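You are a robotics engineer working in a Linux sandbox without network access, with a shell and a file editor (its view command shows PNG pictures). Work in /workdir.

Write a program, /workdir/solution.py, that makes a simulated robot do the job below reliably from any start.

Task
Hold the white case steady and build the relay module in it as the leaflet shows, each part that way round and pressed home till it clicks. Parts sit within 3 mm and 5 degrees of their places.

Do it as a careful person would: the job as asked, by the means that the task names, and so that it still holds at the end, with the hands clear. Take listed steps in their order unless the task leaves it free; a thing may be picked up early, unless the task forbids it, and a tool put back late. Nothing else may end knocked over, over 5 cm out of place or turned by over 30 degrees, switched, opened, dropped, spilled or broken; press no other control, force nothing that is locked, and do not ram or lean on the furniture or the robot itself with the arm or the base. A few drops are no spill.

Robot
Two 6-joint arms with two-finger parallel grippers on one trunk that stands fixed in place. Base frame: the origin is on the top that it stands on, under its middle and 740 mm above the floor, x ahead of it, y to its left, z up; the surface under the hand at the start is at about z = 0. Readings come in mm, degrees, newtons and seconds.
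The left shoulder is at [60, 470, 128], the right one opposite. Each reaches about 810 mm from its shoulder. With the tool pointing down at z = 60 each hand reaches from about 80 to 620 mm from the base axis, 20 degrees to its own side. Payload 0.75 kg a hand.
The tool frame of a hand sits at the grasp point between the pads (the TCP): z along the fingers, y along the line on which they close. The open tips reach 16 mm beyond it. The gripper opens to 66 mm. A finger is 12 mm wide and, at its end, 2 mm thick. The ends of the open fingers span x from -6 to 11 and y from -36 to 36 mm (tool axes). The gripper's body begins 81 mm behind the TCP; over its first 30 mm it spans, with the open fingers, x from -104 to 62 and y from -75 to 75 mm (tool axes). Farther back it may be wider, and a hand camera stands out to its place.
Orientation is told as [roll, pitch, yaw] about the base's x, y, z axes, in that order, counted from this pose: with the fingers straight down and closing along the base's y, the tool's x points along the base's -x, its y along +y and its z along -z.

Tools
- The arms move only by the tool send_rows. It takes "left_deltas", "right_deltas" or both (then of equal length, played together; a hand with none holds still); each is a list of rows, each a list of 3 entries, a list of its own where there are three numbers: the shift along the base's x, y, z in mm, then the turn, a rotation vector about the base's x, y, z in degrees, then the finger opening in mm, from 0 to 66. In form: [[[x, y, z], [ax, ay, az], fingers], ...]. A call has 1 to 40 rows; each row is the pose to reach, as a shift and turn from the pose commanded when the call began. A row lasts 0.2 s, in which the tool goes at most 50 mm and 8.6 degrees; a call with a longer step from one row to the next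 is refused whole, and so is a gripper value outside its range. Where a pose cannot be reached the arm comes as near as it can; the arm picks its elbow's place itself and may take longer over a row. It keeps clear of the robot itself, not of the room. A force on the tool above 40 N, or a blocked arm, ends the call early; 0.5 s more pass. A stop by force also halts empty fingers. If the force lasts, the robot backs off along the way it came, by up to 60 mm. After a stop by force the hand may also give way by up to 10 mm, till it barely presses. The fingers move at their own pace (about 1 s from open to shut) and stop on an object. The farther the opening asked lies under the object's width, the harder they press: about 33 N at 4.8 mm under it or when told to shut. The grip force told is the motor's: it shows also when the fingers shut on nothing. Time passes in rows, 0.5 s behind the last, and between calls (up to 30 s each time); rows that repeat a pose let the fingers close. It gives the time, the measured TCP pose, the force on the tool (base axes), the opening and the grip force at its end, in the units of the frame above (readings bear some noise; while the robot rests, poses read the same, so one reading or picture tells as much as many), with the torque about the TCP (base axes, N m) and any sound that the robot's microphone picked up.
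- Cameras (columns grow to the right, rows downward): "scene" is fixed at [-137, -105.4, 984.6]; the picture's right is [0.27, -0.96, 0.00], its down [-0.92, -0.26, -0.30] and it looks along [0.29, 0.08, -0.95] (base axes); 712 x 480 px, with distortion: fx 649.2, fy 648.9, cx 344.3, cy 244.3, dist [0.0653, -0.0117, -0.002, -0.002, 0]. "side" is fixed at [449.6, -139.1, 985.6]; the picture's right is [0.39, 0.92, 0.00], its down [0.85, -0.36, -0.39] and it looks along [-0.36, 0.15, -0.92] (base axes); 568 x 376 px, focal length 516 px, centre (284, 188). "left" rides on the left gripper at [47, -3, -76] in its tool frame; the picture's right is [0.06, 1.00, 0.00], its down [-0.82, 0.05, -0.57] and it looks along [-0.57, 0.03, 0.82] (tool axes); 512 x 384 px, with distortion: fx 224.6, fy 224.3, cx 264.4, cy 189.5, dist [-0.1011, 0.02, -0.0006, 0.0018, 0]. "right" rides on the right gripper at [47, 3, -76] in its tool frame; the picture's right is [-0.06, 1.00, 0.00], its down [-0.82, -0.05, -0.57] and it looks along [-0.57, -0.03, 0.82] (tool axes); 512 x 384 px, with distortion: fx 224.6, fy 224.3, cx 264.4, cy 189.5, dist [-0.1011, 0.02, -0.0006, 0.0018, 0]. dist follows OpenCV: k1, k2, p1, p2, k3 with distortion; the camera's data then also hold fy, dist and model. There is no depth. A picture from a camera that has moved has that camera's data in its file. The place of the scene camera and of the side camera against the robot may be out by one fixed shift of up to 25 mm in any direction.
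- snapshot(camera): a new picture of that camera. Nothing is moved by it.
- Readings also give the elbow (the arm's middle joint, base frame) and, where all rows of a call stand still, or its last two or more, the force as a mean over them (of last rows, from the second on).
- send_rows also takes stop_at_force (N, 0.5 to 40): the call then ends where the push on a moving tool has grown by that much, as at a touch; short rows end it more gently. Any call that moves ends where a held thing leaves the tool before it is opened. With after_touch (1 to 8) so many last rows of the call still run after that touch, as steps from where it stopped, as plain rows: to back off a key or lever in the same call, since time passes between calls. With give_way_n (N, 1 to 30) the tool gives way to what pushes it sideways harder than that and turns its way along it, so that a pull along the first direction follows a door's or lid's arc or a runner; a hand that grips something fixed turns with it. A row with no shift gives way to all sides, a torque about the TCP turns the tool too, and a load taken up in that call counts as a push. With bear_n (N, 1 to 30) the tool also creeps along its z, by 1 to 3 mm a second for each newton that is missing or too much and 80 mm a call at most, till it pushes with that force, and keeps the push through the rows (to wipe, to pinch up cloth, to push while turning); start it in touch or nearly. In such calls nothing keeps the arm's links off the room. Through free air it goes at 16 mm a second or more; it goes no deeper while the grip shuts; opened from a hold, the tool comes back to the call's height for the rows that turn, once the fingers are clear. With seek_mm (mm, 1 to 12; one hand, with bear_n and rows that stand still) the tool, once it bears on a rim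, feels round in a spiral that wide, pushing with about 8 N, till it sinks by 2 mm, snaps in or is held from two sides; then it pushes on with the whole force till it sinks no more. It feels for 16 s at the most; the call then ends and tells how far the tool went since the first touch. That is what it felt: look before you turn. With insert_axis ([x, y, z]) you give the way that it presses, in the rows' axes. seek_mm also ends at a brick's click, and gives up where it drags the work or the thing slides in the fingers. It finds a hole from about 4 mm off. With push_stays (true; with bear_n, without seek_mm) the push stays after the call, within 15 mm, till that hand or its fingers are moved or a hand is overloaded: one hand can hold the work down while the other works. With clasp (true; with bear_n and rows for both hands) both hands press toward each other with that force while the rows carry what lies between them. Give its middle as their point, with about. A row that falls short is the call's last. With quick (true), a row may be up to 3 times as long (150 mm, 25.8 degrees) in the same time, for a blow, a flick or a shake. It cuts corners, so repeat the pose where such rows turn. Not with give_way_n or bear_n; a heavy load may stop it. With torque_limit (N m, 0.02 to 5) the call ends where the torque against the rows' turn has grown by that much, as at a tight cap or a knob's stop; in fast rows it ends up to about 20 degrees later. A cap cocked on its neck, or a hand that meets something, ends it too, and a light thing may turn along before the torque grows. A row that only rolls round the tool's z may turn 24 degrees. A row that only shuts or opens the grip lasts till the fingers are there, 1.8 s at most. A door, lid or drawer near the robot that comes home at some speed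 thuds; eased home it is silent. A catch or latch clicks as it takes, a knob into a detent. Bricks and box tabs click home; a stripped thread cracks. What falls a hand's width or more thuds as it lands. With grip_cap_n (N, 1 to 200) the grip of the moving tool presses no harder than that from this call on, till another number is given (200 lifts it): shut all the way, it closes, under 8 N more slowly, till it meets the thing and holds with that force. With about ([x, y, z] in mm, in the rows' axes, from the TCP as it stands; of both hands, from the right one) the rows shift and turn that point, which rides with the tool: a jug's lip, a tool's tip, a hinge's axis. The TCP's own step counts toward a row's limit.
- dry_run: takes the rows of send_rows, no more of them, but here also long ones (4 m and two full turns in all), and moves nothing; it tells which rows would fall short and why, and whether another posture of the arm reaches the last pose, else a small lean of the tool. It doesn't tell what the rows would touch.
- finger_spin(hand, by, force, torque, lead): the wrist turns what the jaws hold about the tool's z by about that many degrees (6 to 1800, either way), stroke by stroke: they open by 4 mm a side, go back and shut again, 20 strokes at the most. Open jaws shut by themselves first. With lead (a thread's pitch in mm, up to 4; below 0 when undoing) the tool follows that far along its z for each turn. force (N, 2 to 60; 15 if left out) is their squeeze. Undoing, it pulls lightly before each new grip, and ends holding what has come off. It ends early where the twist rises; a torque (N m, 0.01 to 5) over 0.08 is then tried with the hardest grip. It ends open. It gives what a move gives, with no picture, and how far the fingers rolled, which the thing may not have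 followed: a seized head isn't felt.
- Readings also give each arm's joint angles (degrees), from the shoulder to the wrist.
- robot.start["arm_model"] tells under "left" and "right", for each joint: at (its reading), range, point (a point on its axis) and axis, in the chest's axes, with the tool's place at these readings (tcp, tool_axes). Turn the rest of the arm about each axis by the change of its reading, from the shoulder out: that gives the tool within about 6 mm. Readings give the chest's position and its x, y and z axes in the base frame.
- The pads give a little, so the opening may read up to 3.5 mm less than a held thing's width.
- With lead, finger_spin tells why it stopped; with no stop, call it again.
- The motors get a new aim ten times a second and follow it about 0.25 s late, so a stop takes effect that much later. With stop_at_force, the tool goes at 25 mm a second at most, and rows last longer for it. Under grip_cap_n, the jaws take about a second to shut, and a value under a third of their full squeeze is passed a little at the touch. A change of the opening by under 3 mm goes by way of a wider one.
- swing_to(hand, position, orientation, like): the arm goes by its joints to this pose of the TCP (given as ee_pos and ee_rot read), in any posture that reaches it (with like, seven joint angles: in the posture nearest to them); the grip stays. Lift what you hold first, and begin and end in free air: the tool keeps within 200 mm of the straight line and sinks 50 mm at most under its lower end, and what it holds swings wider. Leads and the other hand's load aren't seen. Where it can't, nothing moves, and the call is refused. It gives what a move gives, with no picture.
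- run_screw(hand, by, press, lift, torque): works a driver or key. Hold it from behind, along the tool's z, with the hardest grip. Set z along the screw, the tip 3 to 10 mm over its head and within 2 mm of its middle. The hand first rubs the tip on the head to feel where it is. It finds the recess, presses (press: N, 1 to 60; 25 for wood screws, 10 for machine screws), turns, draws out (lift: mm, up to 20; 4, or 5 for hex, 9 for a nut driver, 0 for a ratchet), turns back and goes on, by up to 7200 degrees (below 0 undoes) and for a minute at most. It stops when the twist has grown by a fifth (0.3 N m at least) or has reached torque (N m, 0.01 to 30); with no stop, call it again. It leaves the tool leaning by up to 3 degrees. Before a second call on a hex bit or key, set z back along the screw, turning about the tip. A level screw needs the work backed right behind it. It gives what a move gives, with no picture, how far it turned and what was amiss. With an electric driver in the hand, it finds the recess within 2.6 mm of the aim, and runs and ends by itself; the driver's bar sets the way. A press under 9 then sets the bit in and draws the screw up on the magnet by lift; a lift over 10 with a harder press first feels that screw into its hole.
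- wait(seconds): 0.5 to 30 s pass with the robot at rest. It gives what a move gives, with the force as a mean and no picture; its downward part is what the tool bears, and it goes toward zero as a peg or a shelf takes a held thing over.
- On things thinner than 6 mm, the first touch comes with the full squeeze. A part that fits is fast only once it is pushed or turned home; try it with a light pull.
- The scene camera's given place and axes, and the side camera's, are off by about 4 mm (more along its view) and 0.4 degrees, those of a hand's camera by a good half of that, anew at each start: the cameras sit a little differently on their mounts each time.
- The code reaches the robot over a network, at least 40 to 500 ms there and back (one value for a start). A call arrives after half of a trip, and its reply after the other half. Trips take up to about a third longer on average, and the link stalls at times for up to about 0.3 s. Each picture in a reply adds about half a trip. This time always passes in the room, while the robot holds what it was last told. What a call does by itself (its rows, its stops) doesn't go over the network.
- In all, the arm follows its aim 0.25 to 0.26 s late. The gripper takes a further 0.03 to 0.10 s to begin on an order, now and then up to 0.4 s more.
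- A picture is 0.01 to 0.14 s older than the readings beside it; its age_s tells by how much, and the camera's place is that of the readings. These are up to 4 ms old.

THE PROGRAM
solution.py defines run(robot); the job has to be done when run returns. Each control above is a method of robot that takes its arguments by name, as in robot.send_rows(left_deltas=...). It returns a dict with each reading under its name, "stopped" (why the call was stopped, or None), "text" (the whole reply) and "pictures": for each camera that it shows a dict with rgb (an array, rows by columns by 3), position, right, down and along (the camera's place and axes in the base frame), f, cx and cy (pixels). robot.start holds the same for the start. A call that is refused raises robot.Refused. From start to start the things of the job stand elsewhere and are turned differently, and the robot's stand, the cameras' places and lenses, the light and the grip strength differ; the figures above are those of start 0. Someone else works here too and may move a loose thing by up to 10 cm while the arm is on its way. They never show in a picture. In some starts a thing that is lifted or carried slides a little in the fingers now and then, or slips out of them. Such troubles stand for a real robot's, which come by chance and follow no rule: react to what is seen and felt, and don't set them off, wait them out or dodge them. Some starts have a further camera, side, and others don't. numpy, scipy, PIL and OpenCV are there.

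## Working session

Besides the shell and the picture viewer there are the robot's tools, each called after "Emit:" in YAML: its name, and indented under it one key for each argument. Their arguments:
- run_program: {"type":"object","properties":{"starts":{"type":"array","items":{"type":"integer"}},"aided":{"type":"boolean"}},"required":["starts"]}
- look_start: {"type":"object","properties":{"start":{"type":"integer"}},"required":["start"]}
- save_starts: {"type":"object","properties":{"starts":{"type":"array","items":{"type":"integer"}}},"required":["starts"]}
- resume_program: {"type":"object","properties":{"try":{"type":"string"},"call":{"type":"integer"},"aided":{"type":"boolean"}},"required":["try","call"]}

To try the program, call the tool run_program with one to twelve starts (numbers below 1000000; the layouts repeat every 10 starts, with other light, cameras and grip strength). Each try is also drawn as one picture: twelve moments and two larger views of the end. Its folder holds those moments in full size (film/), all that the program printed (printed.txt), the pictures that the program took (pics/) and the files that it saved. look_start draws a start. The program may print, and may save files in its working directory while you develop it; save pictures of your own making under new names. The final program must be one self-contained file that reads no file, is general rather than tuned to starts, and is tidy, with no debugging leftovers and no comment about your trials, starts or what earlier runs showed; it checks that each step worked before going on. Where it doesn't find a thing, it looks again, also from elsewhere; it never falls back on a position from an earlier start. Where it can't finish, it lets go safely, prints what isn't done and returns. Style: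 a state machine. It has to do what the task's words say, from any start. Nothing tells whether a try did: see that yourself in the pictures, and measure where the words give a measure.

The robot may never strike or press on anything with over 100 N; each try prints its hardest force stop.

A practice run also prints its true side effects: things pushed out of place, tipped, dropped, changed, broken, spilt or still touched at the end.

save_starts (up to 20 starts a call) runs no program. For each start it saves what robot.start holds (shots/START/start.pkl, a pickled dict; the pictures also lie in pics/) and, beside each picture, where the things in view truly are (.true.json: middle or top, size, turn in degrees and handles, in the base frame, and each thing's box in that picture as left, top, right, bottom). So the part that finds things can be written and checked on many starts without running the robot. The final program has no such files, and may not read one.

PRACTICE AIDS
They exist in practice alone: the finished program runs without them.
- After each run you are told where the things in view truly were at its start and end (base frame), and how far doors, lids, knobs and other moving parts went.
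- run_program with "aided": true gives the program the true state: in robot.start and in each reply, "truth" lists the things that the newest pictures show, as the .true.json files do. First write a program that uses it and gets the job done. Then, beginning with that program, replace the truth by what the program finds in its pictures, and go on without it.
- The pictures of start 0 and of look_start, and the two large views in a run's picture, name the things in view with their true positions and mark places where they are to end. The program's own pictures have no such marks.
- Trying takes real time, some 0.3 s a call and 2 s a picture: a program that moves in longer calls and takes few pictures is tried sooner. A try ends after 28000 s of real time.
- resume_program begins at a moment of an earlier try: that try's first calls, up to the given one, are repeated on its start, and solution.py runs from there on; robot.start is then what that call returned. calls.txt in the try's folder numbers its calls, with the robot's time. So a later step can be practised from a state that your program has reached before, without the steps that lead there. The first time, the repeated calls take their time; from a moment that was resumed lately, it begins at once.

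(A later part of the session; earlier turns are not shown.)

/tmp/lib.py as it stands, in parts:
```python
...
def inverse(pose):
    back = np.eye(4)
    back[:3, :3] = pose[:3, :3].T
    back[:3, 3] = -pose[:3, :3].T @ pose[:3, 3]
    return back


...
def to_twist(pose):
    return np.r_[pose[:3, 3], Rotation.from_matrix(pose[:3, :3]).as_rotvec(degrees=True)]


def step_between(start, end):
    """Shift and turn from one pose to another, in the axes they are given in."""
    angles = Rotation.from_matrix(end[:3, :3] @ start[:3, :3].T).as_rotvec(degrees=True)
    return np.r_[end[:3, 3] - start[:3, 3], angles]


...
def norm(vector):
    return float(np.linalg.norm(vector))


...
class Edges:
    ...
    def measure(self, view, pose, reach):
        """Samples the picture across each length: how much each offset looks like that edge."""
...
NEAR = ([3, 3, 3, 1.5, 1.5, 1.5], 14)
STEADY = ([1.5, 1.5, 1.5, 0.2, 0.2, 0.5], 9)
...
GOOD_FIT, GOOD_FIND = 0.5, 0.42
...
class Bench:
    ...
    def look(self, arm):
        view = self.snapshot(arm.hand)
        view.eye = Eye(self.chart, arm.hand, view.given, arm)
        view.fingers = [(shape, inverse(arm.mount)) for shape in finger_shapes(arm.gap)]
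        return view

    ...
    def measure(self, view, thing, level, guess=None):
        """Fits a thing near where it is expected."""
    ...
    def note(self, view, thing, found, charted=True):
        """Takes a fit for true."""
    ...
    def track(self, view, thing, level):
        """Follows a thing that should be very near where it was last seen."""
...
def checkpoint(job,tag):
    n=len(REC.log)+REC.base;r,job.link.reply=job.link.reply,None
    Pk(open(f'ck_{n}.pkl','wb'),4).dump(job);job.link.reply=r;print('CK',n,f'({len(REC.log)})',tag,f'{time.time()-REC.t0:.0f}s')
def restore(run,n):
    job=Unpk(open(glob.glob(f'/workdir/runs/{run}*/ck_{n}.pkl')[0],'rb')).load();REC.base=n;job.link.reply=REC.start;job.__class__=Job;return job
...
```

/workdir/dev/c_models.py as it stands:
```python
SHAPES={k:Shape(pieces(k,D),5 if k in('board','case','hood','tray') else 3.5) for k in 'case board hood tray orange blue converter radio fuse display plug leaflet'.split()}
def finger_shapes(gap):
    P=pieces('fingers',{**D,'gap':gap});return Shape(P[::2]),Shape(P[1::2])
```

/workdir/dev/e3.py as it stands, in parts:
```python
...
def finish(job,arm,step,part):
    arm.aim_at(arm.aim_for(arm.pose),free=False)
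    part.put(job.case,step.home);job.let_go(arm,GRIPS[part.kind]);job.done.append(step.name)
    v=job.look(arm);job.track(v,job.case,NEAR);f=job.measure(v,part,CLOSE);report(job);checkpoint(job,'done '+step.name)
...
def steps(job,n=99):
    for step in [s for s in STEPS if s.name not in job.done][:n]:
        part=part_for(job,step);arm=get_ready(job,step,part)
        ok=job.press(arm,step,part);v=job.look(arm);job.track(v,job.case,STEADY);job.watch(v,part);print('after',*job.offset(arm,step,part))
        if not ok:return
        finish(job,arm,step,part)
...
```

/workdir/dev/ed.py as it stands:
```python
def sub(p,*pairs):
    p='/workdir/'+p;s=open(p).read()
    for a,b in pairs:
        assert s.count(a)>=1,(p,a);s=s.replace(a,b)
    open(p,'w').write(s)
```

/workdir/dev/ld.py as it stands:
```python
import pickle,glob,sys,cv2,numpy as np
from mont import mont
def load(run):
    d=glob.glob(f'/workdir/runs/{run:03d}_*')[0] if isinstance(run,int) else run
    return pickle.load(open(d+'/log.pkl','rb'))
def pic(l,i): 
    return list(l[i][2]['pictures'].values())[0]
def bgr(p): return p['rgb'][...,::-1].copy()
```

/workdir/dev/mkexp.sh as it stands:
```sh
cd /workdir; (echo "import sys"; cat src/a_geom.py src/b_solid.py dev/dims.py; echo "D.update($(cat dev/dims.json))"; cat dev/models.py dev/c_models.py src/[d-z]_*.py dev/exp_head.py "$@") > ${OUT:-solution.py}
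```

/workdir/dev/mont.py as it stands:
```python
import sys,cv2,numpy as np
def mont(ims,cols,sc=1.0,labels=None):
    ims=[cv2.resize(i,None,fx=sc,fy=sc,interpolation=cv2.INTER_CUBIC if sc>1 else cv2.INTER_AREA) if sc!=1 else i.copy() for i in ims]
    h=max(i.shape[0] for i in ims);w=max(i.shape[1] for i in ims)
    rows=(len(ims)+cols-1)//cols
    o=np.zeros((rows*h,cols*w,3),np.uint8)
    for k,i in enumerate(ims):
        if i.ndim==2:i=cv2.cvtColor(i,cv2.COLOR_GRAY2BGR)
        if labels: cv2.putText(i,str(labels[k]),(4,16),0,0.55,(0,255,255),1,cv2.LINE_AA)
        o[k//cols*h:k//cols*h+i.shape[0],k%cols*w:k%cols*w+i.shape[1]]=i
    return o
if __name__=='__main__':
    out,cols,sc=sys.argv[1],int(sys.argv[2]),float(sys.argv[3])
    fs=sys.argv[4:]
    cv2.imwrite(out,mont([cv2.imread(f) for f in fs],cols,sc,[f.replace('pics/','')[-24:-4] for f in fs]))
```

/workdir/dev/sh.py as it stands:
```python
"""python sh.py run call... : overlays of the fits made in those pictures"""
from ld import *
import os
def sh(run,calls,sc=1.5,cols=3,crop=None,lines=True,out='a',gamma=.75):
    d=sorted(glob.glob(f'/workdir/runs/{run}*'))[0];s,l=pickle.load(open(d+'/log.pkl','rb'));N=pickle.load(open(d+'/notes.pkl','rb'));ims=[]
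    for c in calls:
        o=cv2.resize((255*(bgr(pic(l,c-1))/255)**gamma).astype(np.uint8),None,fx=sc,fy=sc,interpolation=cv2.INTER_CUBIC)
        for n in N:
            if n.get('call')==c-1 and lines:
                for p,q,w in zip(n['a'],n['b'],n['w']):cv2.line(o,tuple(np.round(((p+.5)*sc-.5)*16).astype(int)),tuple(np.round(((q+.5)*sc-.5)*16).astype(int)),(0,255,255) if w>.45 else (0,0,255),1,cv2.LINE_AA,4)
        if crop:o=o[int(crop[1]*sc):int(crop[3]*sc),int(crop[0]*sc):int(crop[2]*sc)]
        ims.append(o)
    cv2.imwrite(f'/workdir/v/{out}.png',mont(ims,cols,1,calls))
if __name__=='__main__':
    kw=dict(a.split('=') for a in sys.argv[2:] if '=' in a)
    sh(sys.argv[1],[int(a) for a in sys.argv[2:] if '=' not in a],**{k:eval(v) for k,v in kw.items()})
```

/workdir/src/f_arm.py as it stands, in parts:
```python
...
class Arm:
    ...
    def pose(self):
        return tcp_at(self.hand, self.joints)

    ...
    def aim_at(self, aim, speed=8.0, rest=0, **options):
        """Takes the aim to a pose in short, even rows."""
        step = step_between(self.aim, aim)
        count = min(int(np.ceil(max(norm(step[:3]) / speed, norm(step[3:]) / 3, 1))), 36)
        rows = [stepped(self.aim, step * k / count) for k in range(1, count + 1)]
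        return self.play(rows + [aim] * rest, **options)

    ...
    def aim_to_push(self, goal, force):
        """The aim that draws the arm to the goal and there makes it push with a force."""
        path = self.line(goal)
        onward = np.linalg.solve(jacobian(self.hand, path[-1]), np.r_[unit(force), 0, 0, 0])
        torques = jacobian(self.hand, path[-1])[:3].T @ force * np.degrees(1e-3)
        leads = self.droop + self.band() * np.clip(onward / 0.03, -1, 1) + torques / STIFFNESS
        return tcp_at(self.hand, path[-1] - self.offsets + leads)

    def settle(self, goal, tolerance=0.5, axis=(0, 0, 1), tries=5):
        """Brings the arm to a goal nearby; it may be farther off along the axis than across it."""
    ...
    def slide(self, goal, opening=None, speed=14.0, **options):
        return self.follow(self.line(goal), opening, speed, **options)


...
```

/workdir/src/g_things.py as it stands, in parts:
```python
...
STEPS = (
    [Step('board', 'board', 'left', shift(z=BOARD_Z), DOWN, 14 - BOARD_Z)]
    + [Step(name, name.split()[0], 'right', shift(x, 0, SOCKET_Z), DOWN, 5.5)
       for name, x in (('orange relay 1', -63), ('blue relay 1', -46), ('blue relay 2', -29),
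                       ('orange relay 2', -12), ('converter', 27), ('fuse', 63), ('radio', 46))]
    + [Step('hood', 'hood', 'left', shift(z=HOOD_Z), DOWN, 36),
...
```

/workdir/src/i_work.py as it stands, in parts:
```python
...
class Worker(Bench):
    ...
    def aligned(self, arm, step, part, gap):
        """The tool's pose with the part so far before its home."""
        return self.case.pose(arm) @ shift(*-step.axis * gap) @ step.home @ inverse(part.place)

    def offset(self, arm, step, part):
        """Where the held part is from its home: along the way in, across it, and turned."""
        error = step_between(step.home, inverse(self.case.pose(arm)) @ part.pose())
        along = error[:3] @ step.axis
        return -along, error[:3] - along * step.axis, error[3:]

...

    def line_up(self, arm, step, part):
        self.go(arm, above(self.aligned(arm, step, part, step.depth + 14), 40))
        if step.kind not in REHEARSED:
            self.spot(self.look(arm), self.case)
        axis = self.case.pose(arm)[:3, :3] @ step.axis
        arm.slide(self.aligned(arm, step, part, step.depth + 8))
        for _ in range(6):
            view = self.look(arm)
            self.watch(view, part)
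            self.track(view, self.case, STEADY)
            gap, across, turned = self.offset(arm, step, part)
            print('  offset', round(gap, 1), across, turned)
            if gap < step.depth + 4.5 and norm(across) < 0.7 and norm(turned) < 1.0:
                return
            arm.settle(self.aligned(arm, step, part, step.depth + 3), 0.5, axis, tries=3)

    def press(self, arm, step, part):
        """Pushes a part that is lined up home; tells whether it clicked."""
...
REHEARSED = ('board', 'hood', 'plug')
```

View /workdir/v/a.png

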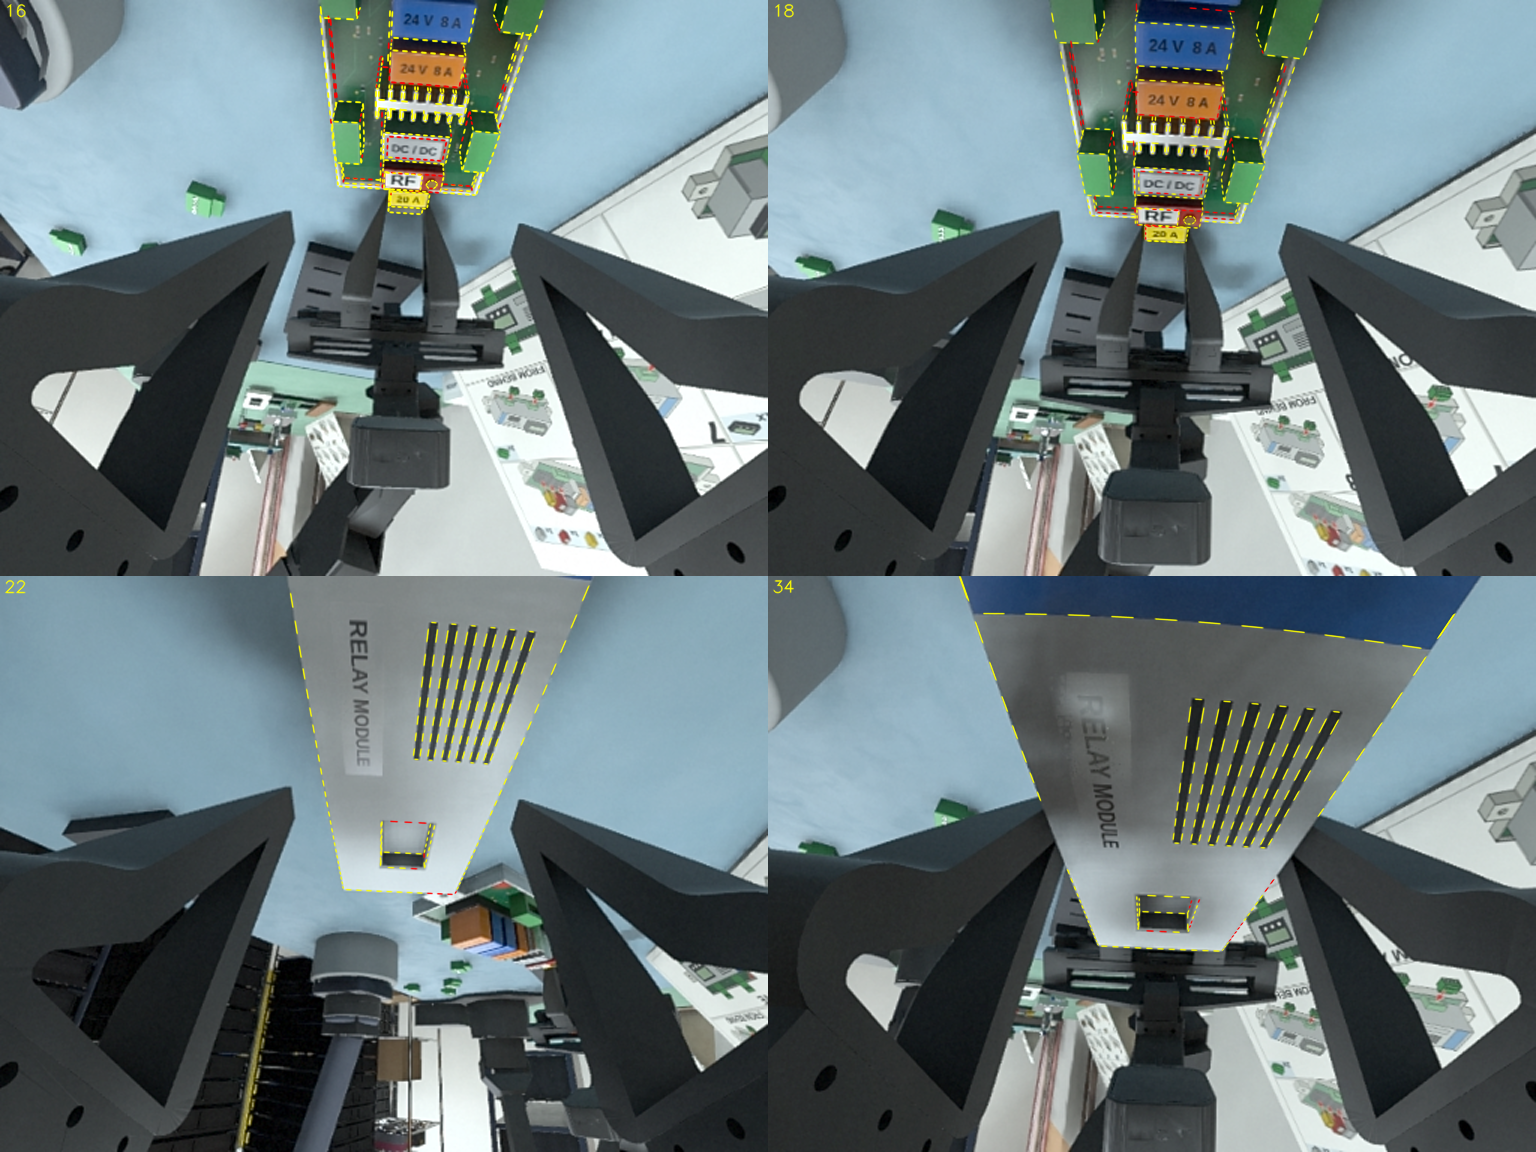

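```bash
cd /workdir/dev; python - <<'E'
from ed import sub
sub('src/i_work.py',("""            self.track(view, self.case, STEADY)
            gap, across""","""            self.keep_in_sight(view, step)
            gap, across"""),
("    def line_up(self,",'''    def keep_in_sight(self, view, step):
        """Follows the case, as far as the held part leaves it in sight."""
        if step.kind not in REHEARSED:
            return self.track(view, self.case, STEADY)
        found = self.measure(view, self.case, STEADY)
        if found.count > 60 and found.support > GOOD_FIT:
            self.note(view, self.case, found, charted=False)

    def line_up(self,'''))
sub('dev/e3.py',("ok=job.press(arm,step,part);v=job.look(arm);job.track(v,job.case,STEADY)","job.look(job.holder);ok=job.press(arm,step,part);job.look(job.holder);v=job.look(arm);job.keep_in_sight(v,step)"))
E
cat > e4.py <<'E'
def main(r):
    job=restore('021',356);step=STEPS[8];part=job.things['hood'];arm=job.arms['left']
    job.line_up(arm,step,part);checkpoint(job,'lined');job.look(job.holder)
    ok=job.press(arm,step,part);job.look(job.holder)
    if ok:finish(job,arm,step,part);steps(job,2)
E
sh mkexp.sh dev/e3.py dev/e4.py
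```

```text
(no output)
```

Emit:
resume_program:
  try: "021_start16"
  call: 356

```text
start 16: the program ran to its end; ended at 684 s after 90 calls; force stops 0; side effects: rm case is still touched; rm plug1 is still touched; picture: runs/022_start16/film.png
truly, at the start (base frame, mm): white module case middle [187.0, 30.0, 7.0], turned -67.0 degrees; green relay board middle [-15.0, 231.0, 28.0], turned -110.0 degrees; orange relay middle [266.0, -163.0, 21.0], turned -88.0 degrees; blue relay middle [269.0, -259.0, 21.0], turned -88.0 degrees; blue relay middle [267.0, -211.0, 21.0], turned -88.0 degrees; orange relay middle [270.0, -307.0, 21.0], turned -88.0 degrees; silver converter module middle [207.0, -205.0, 20.0], turned -88.0 degrees; red radio module middle [206.0, -161.0, 22.0], turned -88.0 degrees; yellow fuse middle [208.0, -243.0, 19.0], turned -88.0 degrees; grey module hood middle [196.0, 259.0, 24.0], turned -121.0 degrees; black display middle [210.0, -303.0, 15.0], turned -88.0 degrees; green terminal plug middle [89.0, -126.0, 7.0], turned -95.0 degrees; green terminal plug middle [42.0, -226.0, 7.0], turned -57.0 degrees; green terminal plug middle [7.0, -300.0, 7.0], turned 81.0 degrees; green terminal plug middle [-43.0, -245.0, 7.0], turned 82.0 degrees; leaflet middle [445.0, -12.0, 133.0], turned -97.0 degrees
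truly, at the end (base frame, mm): white module case middle [260.0, 97.0, 7.0], turned 0.0 degrees; green relay board middle [260.0, 97.0, 24.0], turned -1.0 degrees; grey module hood middle [260.0, 98.0, 35.0], turned 0.0 degrees; black display middle [296.0, 97.0, 62.0], turned -1.0 degrees; green terminal plug middle [89.0, -126.0, 7.0], turned -95.0 degrees; green terminal plug middle [419.0, 32.0, 48.0], turned -77.0 degrees; green terminal plug middle [7.0, -300.0, 7.0], turned 81.0 degrees; green terminal plug middle [-43.0, -245.0, 7.0], turned 82.0 degrees; leaflet middle [498.0, -5.0, 133.0], turned -101.0 degrees; plate rest middle [-15.0, 231.0, 6.0], turned -110.0 degrees; parts holder middle [234.0, -243.0, 6.0], turned -87.0 degrees; carton of rail clips middle [520.0, 455.0, 28.0], turned -86.0 degrees; carton of type plates middle [530.0, -395.0, 25.0], turned -95.0 degrees
 0.75 sup 0.87 at [   2. -300.   -0.] 79 tilt 0.2
   rate 59 scene plug 4 q 0.67 sup 0.81 at [   2. -300.   -0.] -93 tilt 0.3
   rate 59 scene plug 4 q 0.48 sup 0.69 at [  -1. -302.   -1.] 172 tilt 0.4
   rate 59 side plug 4 q 0.81 sup 0.92 at [   4. -301.   -1.] 90 tilt 0.7
   rate 59 side plug 4 q 0.59 sup 0.66 at [   5. -300.   -1.] 6 tilt 1.5
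   rate 61 right plug 4 q 0.82 sup 0.92 at [   6. -300.    4.] 84 tilt 0.7
   rate 61 right plug 4 q 0.39 sup 0.51 at [   7. -301.    1.] -163 tilt 0.5
   rate 61 right plug 4 q 0.25 sup 0.34 at [   9. -300.    3.] -52 tilt 0.2
 chart [-1.1 -0.1  0.8  0.1  3.  -2.3  0.6  0.3  0.1  1.  -1.1 -3. ] [-5.  11.5 -2.2] [('case', 182, 32, -67), ('tray', 235, -235, -87), ('leaflet', 440, -8, -97), ('plug 1', 38, -226, -55), ('plug 2', 84, -125, -94), ('plug 3', -47, -246, 84), ('plug 4', 4, -300, 85)]
CK 417 (61) plugs 214s
plan front plug 1 13.170093896483735 y90p-0 -
   rate 63 right case q 0.68 sup 0.82 at [181.  32.  -1.] -67 tilt 0.8
   see 65 case sup 0.81 n 353 [ 0.2 -0.1  0.3 -0.1 -0.2 -0.1] tilt 0.9 z -0.6
CK 421 (65) rehearsed 234s
   rate 67 right plug 1 q 0.84 sup 0.92 at [  40. -226.    1.] -56 tilt 1.9
   see 69 plug 1 sup 0.86 n 110 [-0.1  0.3 -1.4  0.5  0.1  0.2] tilt 1.4 z -0.9
   see 75 plug 1 sup 0.72 n 98 [ 0.  -0.2  0.  -0.1 -0.  -0. ] tilt 1.5 z 46.9
CK 431 (75) picked 254s
   see 78 plug 1 sup 0.71 n 98 [-0.  0.  0.  0. -0.  0.] tilt 1.8 z 5.3
   see 78 case sup 0.69 n 153 [-0.7  0.2 -0.8  0.   0.2  0.1] tilt 0.8 z -1.4
  offset 14.6 [  3.6   0.  -10.1] [-0.2 -1.2  0.2]
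   see 82 plug 1 sup 0.68 n 98 [-0.  0.  0.  0. -0. -0.] tilt 0.4 z 15.4
   see 82 case sup 0.83 n 175 [0.1 0.  0.2 0.2 0.2 0.2] tilt 0.5 z -1.3
  offset 11.0 [0.2 0.  0.1] [ 0.2 -0.1  0. ]
CK 438 (82) lined 270s
  press 8 7.1958160549697965 [-0.5  0.  -1.6] [-0.3 -0.3  0.2] [ -3.9 -16.7  -0.9] [0.4 1.4 4.3]
  press 18 -37.69350749200048 [21.1  0.  -1.8] [ 4.1 -2.6  0.3] [-14.  -16.3   0.1] [11.1  5.1  5.1]
  ! 86 ['heard: pop', 'stopped in row 7 (left hand): the held thing left the tool; the commanded pose is now the measured one']
  press 26 -75.88142266023338 [42.9  0.   0.8] [ 7.5 -3.6 -2.7] [1.8 8.  1.6] [-1.3 -1.7  1.2]
  pressed -264.71499639183867 [123.8   0.   25. ] [20.8 -9.6 -7.4] [ -8.3 -13.8  -0.8] [0.1 0.8 0.9]
   see 90 case sup 0.00 n 0 [ 0. -0. -0. -0. -0.  0.] tilt 0.5 z -1.3
   see 90 plug 1 sup 0.71 n 99 [ 0.  -0.1 -0.1 -0.  -0.   0. ] tilt 22.5 z 38.2
after -264.71499639183867 [123.8   0.   25. ] [20.8 -9.6 -7.4]
```

```bash
cd /workdir/dev; grep -v "rate" ../runs/022_start16/printed.txt | head -48 | cut -c1-210; python sh.py 022 9 11 65 75 78 82 sc=1.3 cols=3; python - <<'E'
from ld import *
s,l=load(22)
print([(i+1,k['camera']) for i,(n,k,r) in enumerate(l) if n=='snapshot'])
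for i in range(81,86):print(i+1,l[i][0],{k:v for k,v in l[i][2].items() if k.endswith(('pos','rot','force','torque','angles'))})
E
```

```text
   see 3 hood sup 0.94 n 200 [ 0.   0.  -0.1  0.  -0.1 -0. ] tilt 0.1 z 52.1
   see 3 case sup 0.00 n 0 [-0. -0.  0. -0. -0. -0.] tilt 0.1 z 0.4
  offset 42.2 [-3.2 -3.3  0. ] [-0.2  0.1 -0.4]
   see 5 hood sup 0.94 n 200 [ 0.   0.  -0.1  0.  -0.1 -0. ] tilt 0.2 z 48.6
   see 5 case sup 0.00 n 0 [-0.  0.  0.  0.  0.  0.] tilt 0.1 z 0.4
  offset 38.7 [-0.1 -0.1  0. ] [-0.3  0.1  0.3]
CK 361 (5) lined 15s
  press 8 2.0017297111798165 [-0.  -1.1  0. ] [-0.3 -0.  -0.2] [ 1.6 -3.   3.7] [ 0.5  0.4 -0.1]
  ! 8 ['heard: snap']
  press 18 0.006591025474522283 [-0.7 -2.2  0. ] [-0.3 -0.  -0.3] [ 1.2 -9.3 11.5] [-0.5  4.9  0.6]
  pressed 0.006591025474522283 [-0.7 -2.2  0. ] [-0.3 -0.  -0.3] [ 1.2 -9.3 11.5] [-0.5  4.9  0.6]
   see 13 case sup 0.90 n 271 [-0.2 -1.5  0.3 -0.1 -0.7 -0.2] tilt 0.6 z 0.7
   see 13 hood sup 0.95 n 190 [-0.1 -0.   0.  -0.  -0.  -0. ] tilt 0.6 z 10.3
 chart [-0.4  0.4 -0.2 -0.5  3.7 -1.8  0.6  0.   0.6  0.8 -0.9 -2.7] [-8.2  9.7 -1.5] [('case', 180, 30, -67), ('tray', 233, -238, -87), ('leaflet', 439, -12, -97)]
CK 369 (13) done hood 29s
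plan display 19.6 y0p-6 y0p-50
   see 20 case sup 0.89 n 156 [-3.4  5.8 -4.5 -0.9  0.2  1.7] tilt 1.2 z 1.4
CK 380 (24) held 42s
   see 28 tray sup 0.87 n 166 [ 0.   0.5 -0.6 -0.   0.1 -0. ] tilt 1.0 z -1.2
   see 28 display sup 0.85 n 127 [-0.2 -0.1  0.5 -0.1  0.1  0.3] tilt 0.9 z 4.3
   see 36 display sup 0.93 n 117 [ 0.2  0.1 -0.1 -0.2  0.1 -0. ] tilt 0.8 z 52.6
CK 392 (36) picked 69s
   see 40 display sup 0.84 n 117 [-0.  0. -0. -0. -0. -0.] tilt 1.6 z 68.0
   see 40 case sup 0.87 n 175 [-0.1  0.4  0.1  0.2  0.   0.2] tilt 1.4 z -1.0
  offset 17.7 [-0.   0.3  0. ] [-0.2 -0.1 -0.1]
   see 42 display sup 0.80 n 117 [ 0.1  0.  -0.  -0.   0.  -0. ] tilt 1.6 z 60.9
   see 42 case sup 0.83 n 160 [-0.1  0.2  0.1  0.1  0.  -0.1] tilt 1.3 z -0.9
  offset 10.5 [-0.2 -0.2  0. ] [-0.2 -0.1  0. ]
CK 398 (42) lined 83s
  ! 44 ['heard: snap']
  press 8 0.8369826513514695 [0.5 0.3 0. ] [ 0.3 -0.   0.1] [2.1 3.6 2.2] [0.1 1.3 4.4]
  pressed 0.8369826513514695 [0.5 0.3 0. ] [ 0.3 -0.   0.1] [2.1 3.6 2.2] [0.1 1.3 4.4]
   see 46 case sup 0.83 n 138 [-0.3 -0.1 -0.4 -0.   0.2  0.2] tilt 1.2 z -1.3
   see 46 display sup 0.80 n 117 [ 0.1  0.  -0.  -0.   0.1 -0. ] tilt 1.2 z 51.2
after 1.3553088659327628 [0.7 0.2 0. ] [ 0.3 -0.2 -0.1]
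   see 50 case sup 0.78 n 356 [ 0.4 -0.7  0.2 -0.3  0.8 -0.2] tilt 1.0 z -1.2
   see 50 display sup 0.87 n 127 [ 0.1 -0.   0.1 -0.   0.1 -0.2] tilt 1.0 z 49.7
 chart [-0.7  0.   0.6  0.2  3.  -2.2  0.9 -0.   0.5  0.7 -0.9 -2.1] [-10.2   9.4  -0.7] [('case', 178, 31, -67), ('tray', 232, -238, -87), ('leaflet', 437, -11, -97)]
CK 406 (50) done display 93s
 chart [-1.1 -0.1  0.8  0.1  3.  -2.3  0.6  0.3  0.1  1.  -1.1 -3. ] [-5.  11.5 -2.2] [('case', 182, 32, -67), ('tray', 235, -235, -87), ('leaflet', 440, -8, -97), ('plug 1', 38, -226, -55), ('plug 2', 84, -125
CK 417 (61) plugs 214s
plan front plug 1 13.170093896483735 y90p-0 -
   see 65 case sup 0.81 n 353 [ 0.2 -0.1  0.3 -0.1 -0.2 -0.1] tilt 0.9 z -0.6
CK 421 (65) rehearsed 234s
   see 69 plug 1 sup 0.86 n 110 [-0.1  0.3 -1.4  0.5  0.1  0.2] tilt 1.4 z -0.9
   see 75 plug 1 sup 0.72 n 98 [ 0.  -0.2  0.  -0.1 -0.  -0. ] tilt 1.5 z 46.9
CK 431 (75) picked 254s
   see 78 plug 1 sup 0.71 n 98 [-0.  0.  0.  0. -0.  0.] tilt 1.8 z 5.3
[(3, 'left'), (5, 'left'), (6, 'right'), (9, 'right'), (13, 'left'), (18, 'left'), (20, 'left'), (26, 'right'), (28, 'right'), (36, 'right'), (38, 'right'), (40, 'right'), (42, 'right'), (43, 'left'), (45, 'left'), (46, 'right'), (50, 'right'), (52, 'scene'), (53, 'side'), (55, 'right'), (57, 'right'), (59, 'right'), (61, 'right'), (63, 'right'), (65, 'right'), (67, 'right'), (69, 'right'), (75, 'right'), (78, 'right'), (82, 'right'), (83, 'left'), (89, 'left'), (90, 'right')]
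82 snapshot {}
83 snapshot {}
84 send_rows {'left_ee_pos': [143.3, 114.8, 32.7], 'left_ee_rot': [-3.1, -55.1, -63.3], 'left_contact_force': [0.4, 1.4, 4.3], 'left_wrist_torque': [0.01, 0.04, -0.05], 'left_finger_force': 28.5, 'left_joint angles': [84.5, 4.9, 0.0, 151.5, 26.7, -33.1, -10.5], 'right_ee_pos': [123.3, 40.0, 37.6], 'right_ee_rot': [-1.5, 0.5, 20.1], 'right_contact_force': [-3.9, -16.7, -0.9], 'right_wrist_torque': [0.18, -0.07, -0.02], 'right_finger_force': 29.5, 'right_joint angles': [83.0, 38.4, 0.0, 68.8, -0.2, 74.4, 63.0]}
85 send_rows {'left_ee_pos': [155.2, 117.9, 33.3], 'left_ee_rot': [-5.7, -55.1, -57.9], 'left_contact_force': [11.1, 5.1, 5.1], 'left_wrist_torque': [0.01, -0.06, 0.43], 'left_finger_force': 29.0, 'left_joint angles': [82.9, 4.9, 0.0, 151.5, 27.8, -33.4, -9.2], 'right_ee_pos': [171.2, 37.3, 37.1], 'right_ee_rot': [-3.6, -4.0, 20.2], 'right_contact_force': [-14.0, -16.3, 0.1], 'right_wrist_torque': [0.16, 0.15, 0.25], 'right_finger_force': 29.1, 'right_joint angles': [79.6, 39.2, 0.0, 67.6, -5.4, 74.4, 61.0]}
86 send_rows {'left_ee_pos': [145.2, 116.3, 32.0], 'left_ee_rot': [-3.2, -55.1, -63.0], 'left_contact_force': [-1.3, -1.7, 1.2], 'left_wrist_torque': [0.26, 0.19, -0.03], 'left_finger_force': 19.8, 'left_joint angles': [84.1, 4.9, 0.0, 151.7, 26.3, -33.3, -10.2], 'right_ee_pos': [213.4, 31.8, 39.3], 'right_ee_rot': [-4.3, -7.6, 17.4], 'right_contact_force': [1.8, 8.0, 1.6], 'right_wrist_torque': [-0.21, -0.04, -0.05], 'right_finger_force': 28.1, 'right_joint angles': [76.3, 39.2, 0.0, 67.5, -9.1, 73.3, 61.8]}Traceback (most recent call last):
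  File "/workdir/dev/sh.py", line 16, in <module>
    sh(sys.argv[1],[int(a) for a in sys.argv[2:] if '=' not in a],**{k:eval(v) for k,v in kw.items()})
    ~~^^^^^^^^^^^^^^^^^^^^^^^^^^^^^^^^^^^^^^^^^^^^^^^^^^^^^^^^^^^^^^^^^^^^^^^^^^^^^^^^^^^^^^^^^^^^^^^^
  File "/workdir/dev/sh.py", line 7, in sh
    o=cv2.resize((255*(bgr(pic(l,c-1))/255)**gamma).astype(np.uint8),None,fx=sc,fy=sc,interpolation=cv2.INTER_CUBIC)
                           ~~~^^^^^^^
  File "/workdir/dev/ld.py", line 7, in pic
    return list(l[i][2]['pictures'].values())[0]
           ~~~~~~~~~~~~~~~~~~~~~~~~~~~~~~~~~~^^^
IndexError: list index out of range
```

```bash
cd /workdir/dev; python sh.py 022 6 9 20 65 75 78 82 83 45 sc=1.25 cols=3
```

```text
(no output)
```

View /workdir/v/a.png

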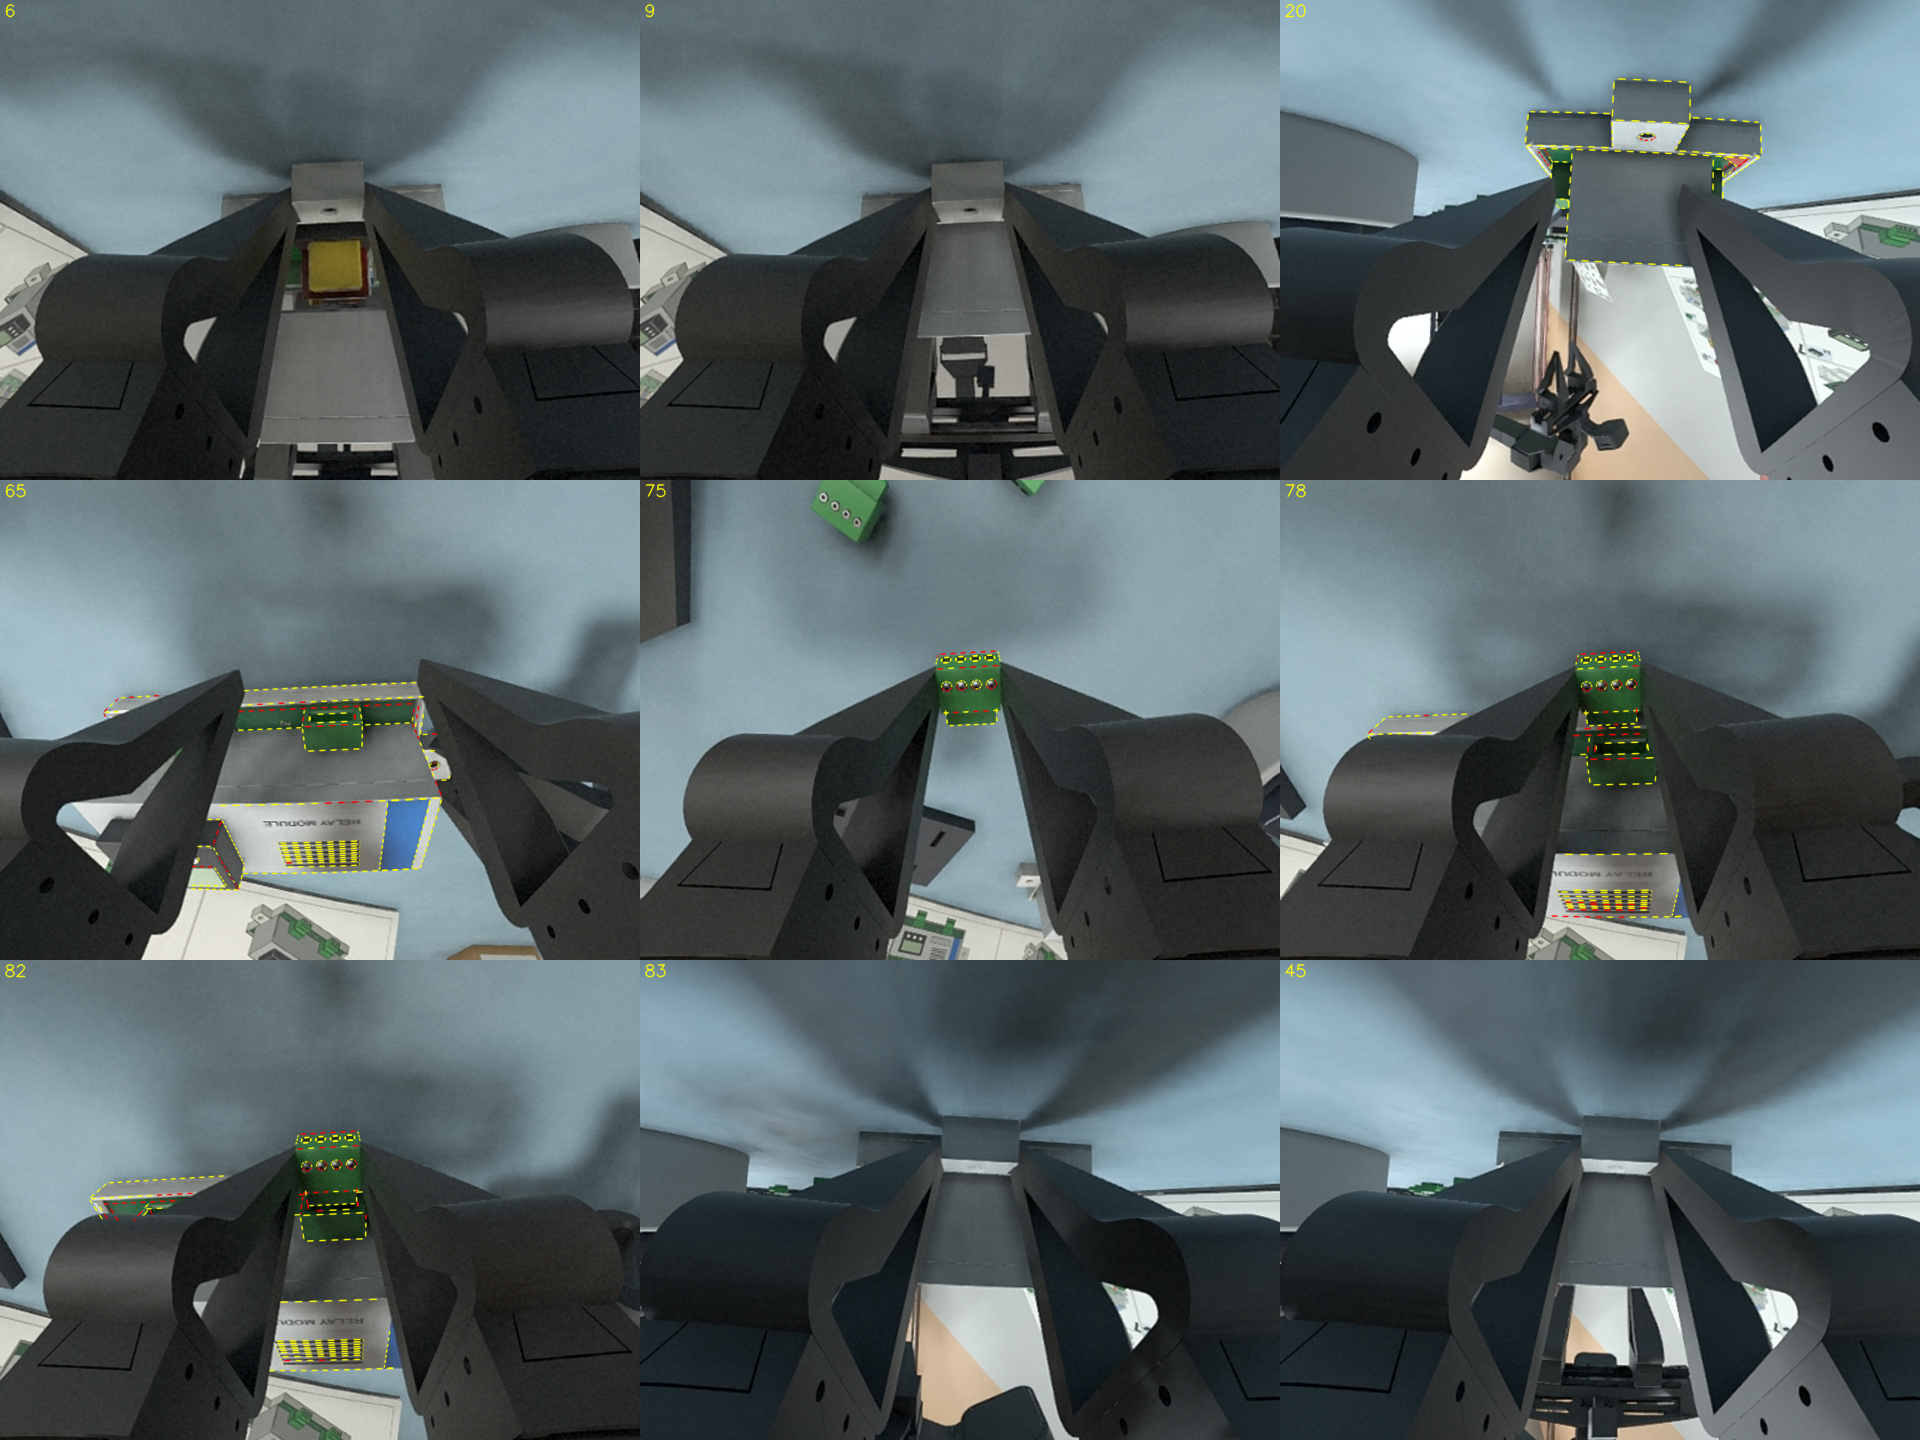

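```bash
cd /workdir/dev; cat > e4.py <<'E'
def main(r):
    job=restore('022',438);step=STEPS[10];arm=job.arms['right'];part=job.load(arm);h=job.holder
    p0=h.pose
    for f in (12,22,30):
        h.aim_at(h.aim_to_push(p0,np.array([0,0,-f*1.])),speed=4,rest=2,free=False);print('hold',f,step_between(p0,h.pose),h.force)
    job.track(job.look(arm),job.case,NEAR);arm.settle(job.aligned(arm,step,part,10),.4,job.case.pose(arm)[:3,1]);C0=job.case.pose(arm)
    axis=C0[:3,:3]@step.axis;c=job.link.clicks;goal=job.aligned(arm,step,part,2)
    arm.slide(goal,speed=3,free=False);print(*job.offset(arm,step,part))
    for f in (1,2,3,4,5,6,7,8,10,12,14):
        arm.aim_at(arm.aim_to_push(goal,f*axis),speed=4,rest=2,free=False)
        job.keep_in_sight(job.look(arm),step)
        print('push',f,*job.offset(arm,step,part),'case',to_twist(inverse(C0)@job.case.pose(arm)),'holder',step_between(p0,h.pose),arm.force,h.force)
        if job.link.clicks>c or norm(step_between(goal,arm.pose)[:3])>7:break
E
sh mkexp.sh dev/e3.py dev/e4.py
```

```text
(no output)
```

Emit:
resume_program:
  try: "022_start16"
  call: 438

```text
start 16: the program ran to its end; ended at 671 s after 12 calls; force stops 0; side effects: rm case is still touched; rm plug1 is still touched; picture: runs/023_start16/film.png
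truly, at the start (base frame, mm): white module case middle [187.0, 30.0, 7.0], turned -67.0 degrees; green relay board middle [-15.0, 231.0, 28.0], turned -110.0 degrees; orange relay middle [266.0, -163.0, 21.0], turned -88.0 degrees; blue relay middle [269.0, -259.0, 21.0], turned -88.0 degrees; blue relay middle [267.0, -211.0, 21.0], turned -88.0 degrees; orange relay middle [270.0, -307.0, 21.0], turned -88.0 degrees; silver converter module middle [207.0, -205.0, 20.0], turned -88.0 degrees; red radio module middle [206.0, -161.0, 22.0], turned -88.0 degrees; yellow fuse middle [208.0, -243.0, 19.0], turned -88.0 degrees; grey module hood middle [196.0, 259.0, 24.0], turned -121.0 degrees; black display middle [210.0, -303.0, 15.0], turned -88.0 degrees; green terminal plug middle [89.0, -126.0, 7.0], turned -95.0 degrees; green terminal plug middle [42.0, -226.0, 7.0], turned -57.0 degrees; green terminal plug middle [7.0, -300.0, 7.0], turned 81.0 degrees; green terminal plug middle [-43.0, -245.0, 7.0], turned 82.0 degrees; leaflet middle [445.0, -12.0, 133.0], turned -97.0 degrees
truly, at the end (base frame, mm): white module case middle [187.0, 35.0, 7.0], turned -67.0 degrees; green relay board middle [187.0, 35.0, 24.0], turned -67.0 degrees; orange relay middle [163.0, 93.0, 28.0], turned -67.0 degrees; blue relay middle [176.0, 62.0, 28.0], turned -67.0 degrees; blue relay middle [169.0, 78.0, 29.0], turned -68.0 degrees; orange relay middle [182.0, 46.0, 28.0], turned -67.0 degrees; silver converter module middle [197.0, 10.0, 27.0], turned -68.0 degrees; red radio module middle [205.0, -7.0, 29.0], turned -67.0 degrees; yellow fuse middle [211.0, -23.0, 26.0], turned -67.0 degrees; grey module hood middle [187.0, 35.0, 34.0], turned -67.0 degrees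; black display middle [200.0, 2.0, 61.0], turned -68.0 degrees; green terminal plug middle [89.0, -126.0, 7.0], turned -95.0 degrees; green terminal plug middle [123.0, 48.0, 23.0], turned -67.0 degrees; green terminal plug middle [7.0, -300.0, 7.0], turned 81.0 degrees; green terminal plug middle [-43.0, -245.0, 7.0], turned 82.0 degrees; plate rest middle [-15.0, 231.0, 6.0], turned -110.0 degrees
hold 12 [-0.5  1.  -0.1  0.4  0.2  0.5] [ 0.  -5.7 16.7]
hold 22 [-1.6  3.8 -2.1  1.2  1.5  0.9] [  0.9 -11.5  27.7]
hold 30 [-2.5  6.  -4.1  2.2  1.6  0.9] [  5.  -20.4  29.4]
   see 4 case sup 0.79 n 146 [-5.1  3.  -0.5  0.   0.1  0.8] tilt 0.5 z -1.8
  ! 9 ['heard: pop']
  ! 10 ['heard: snap']
7.635055660131954 [-1.1  0.  -0.1] [-0.2 -0.   0.4]
   see 12 case sup 0.84 n 206 [-0.5 -0.1  0.1  0.1  0.1 -0. ] tilt 0.3 z -1.7
push 1 7.19923789602953 [-0.6  0.  -0. ] [-0.5 -0.2  0.6] case [-0.5 -0.1  0.1  0.1  0.1 -0. ] holder [-2.8  6.3 -4.2  2.6  1.5  0.7] [ -8.2 -13.1   3.6] [  5.1 -18.   31.1]
```

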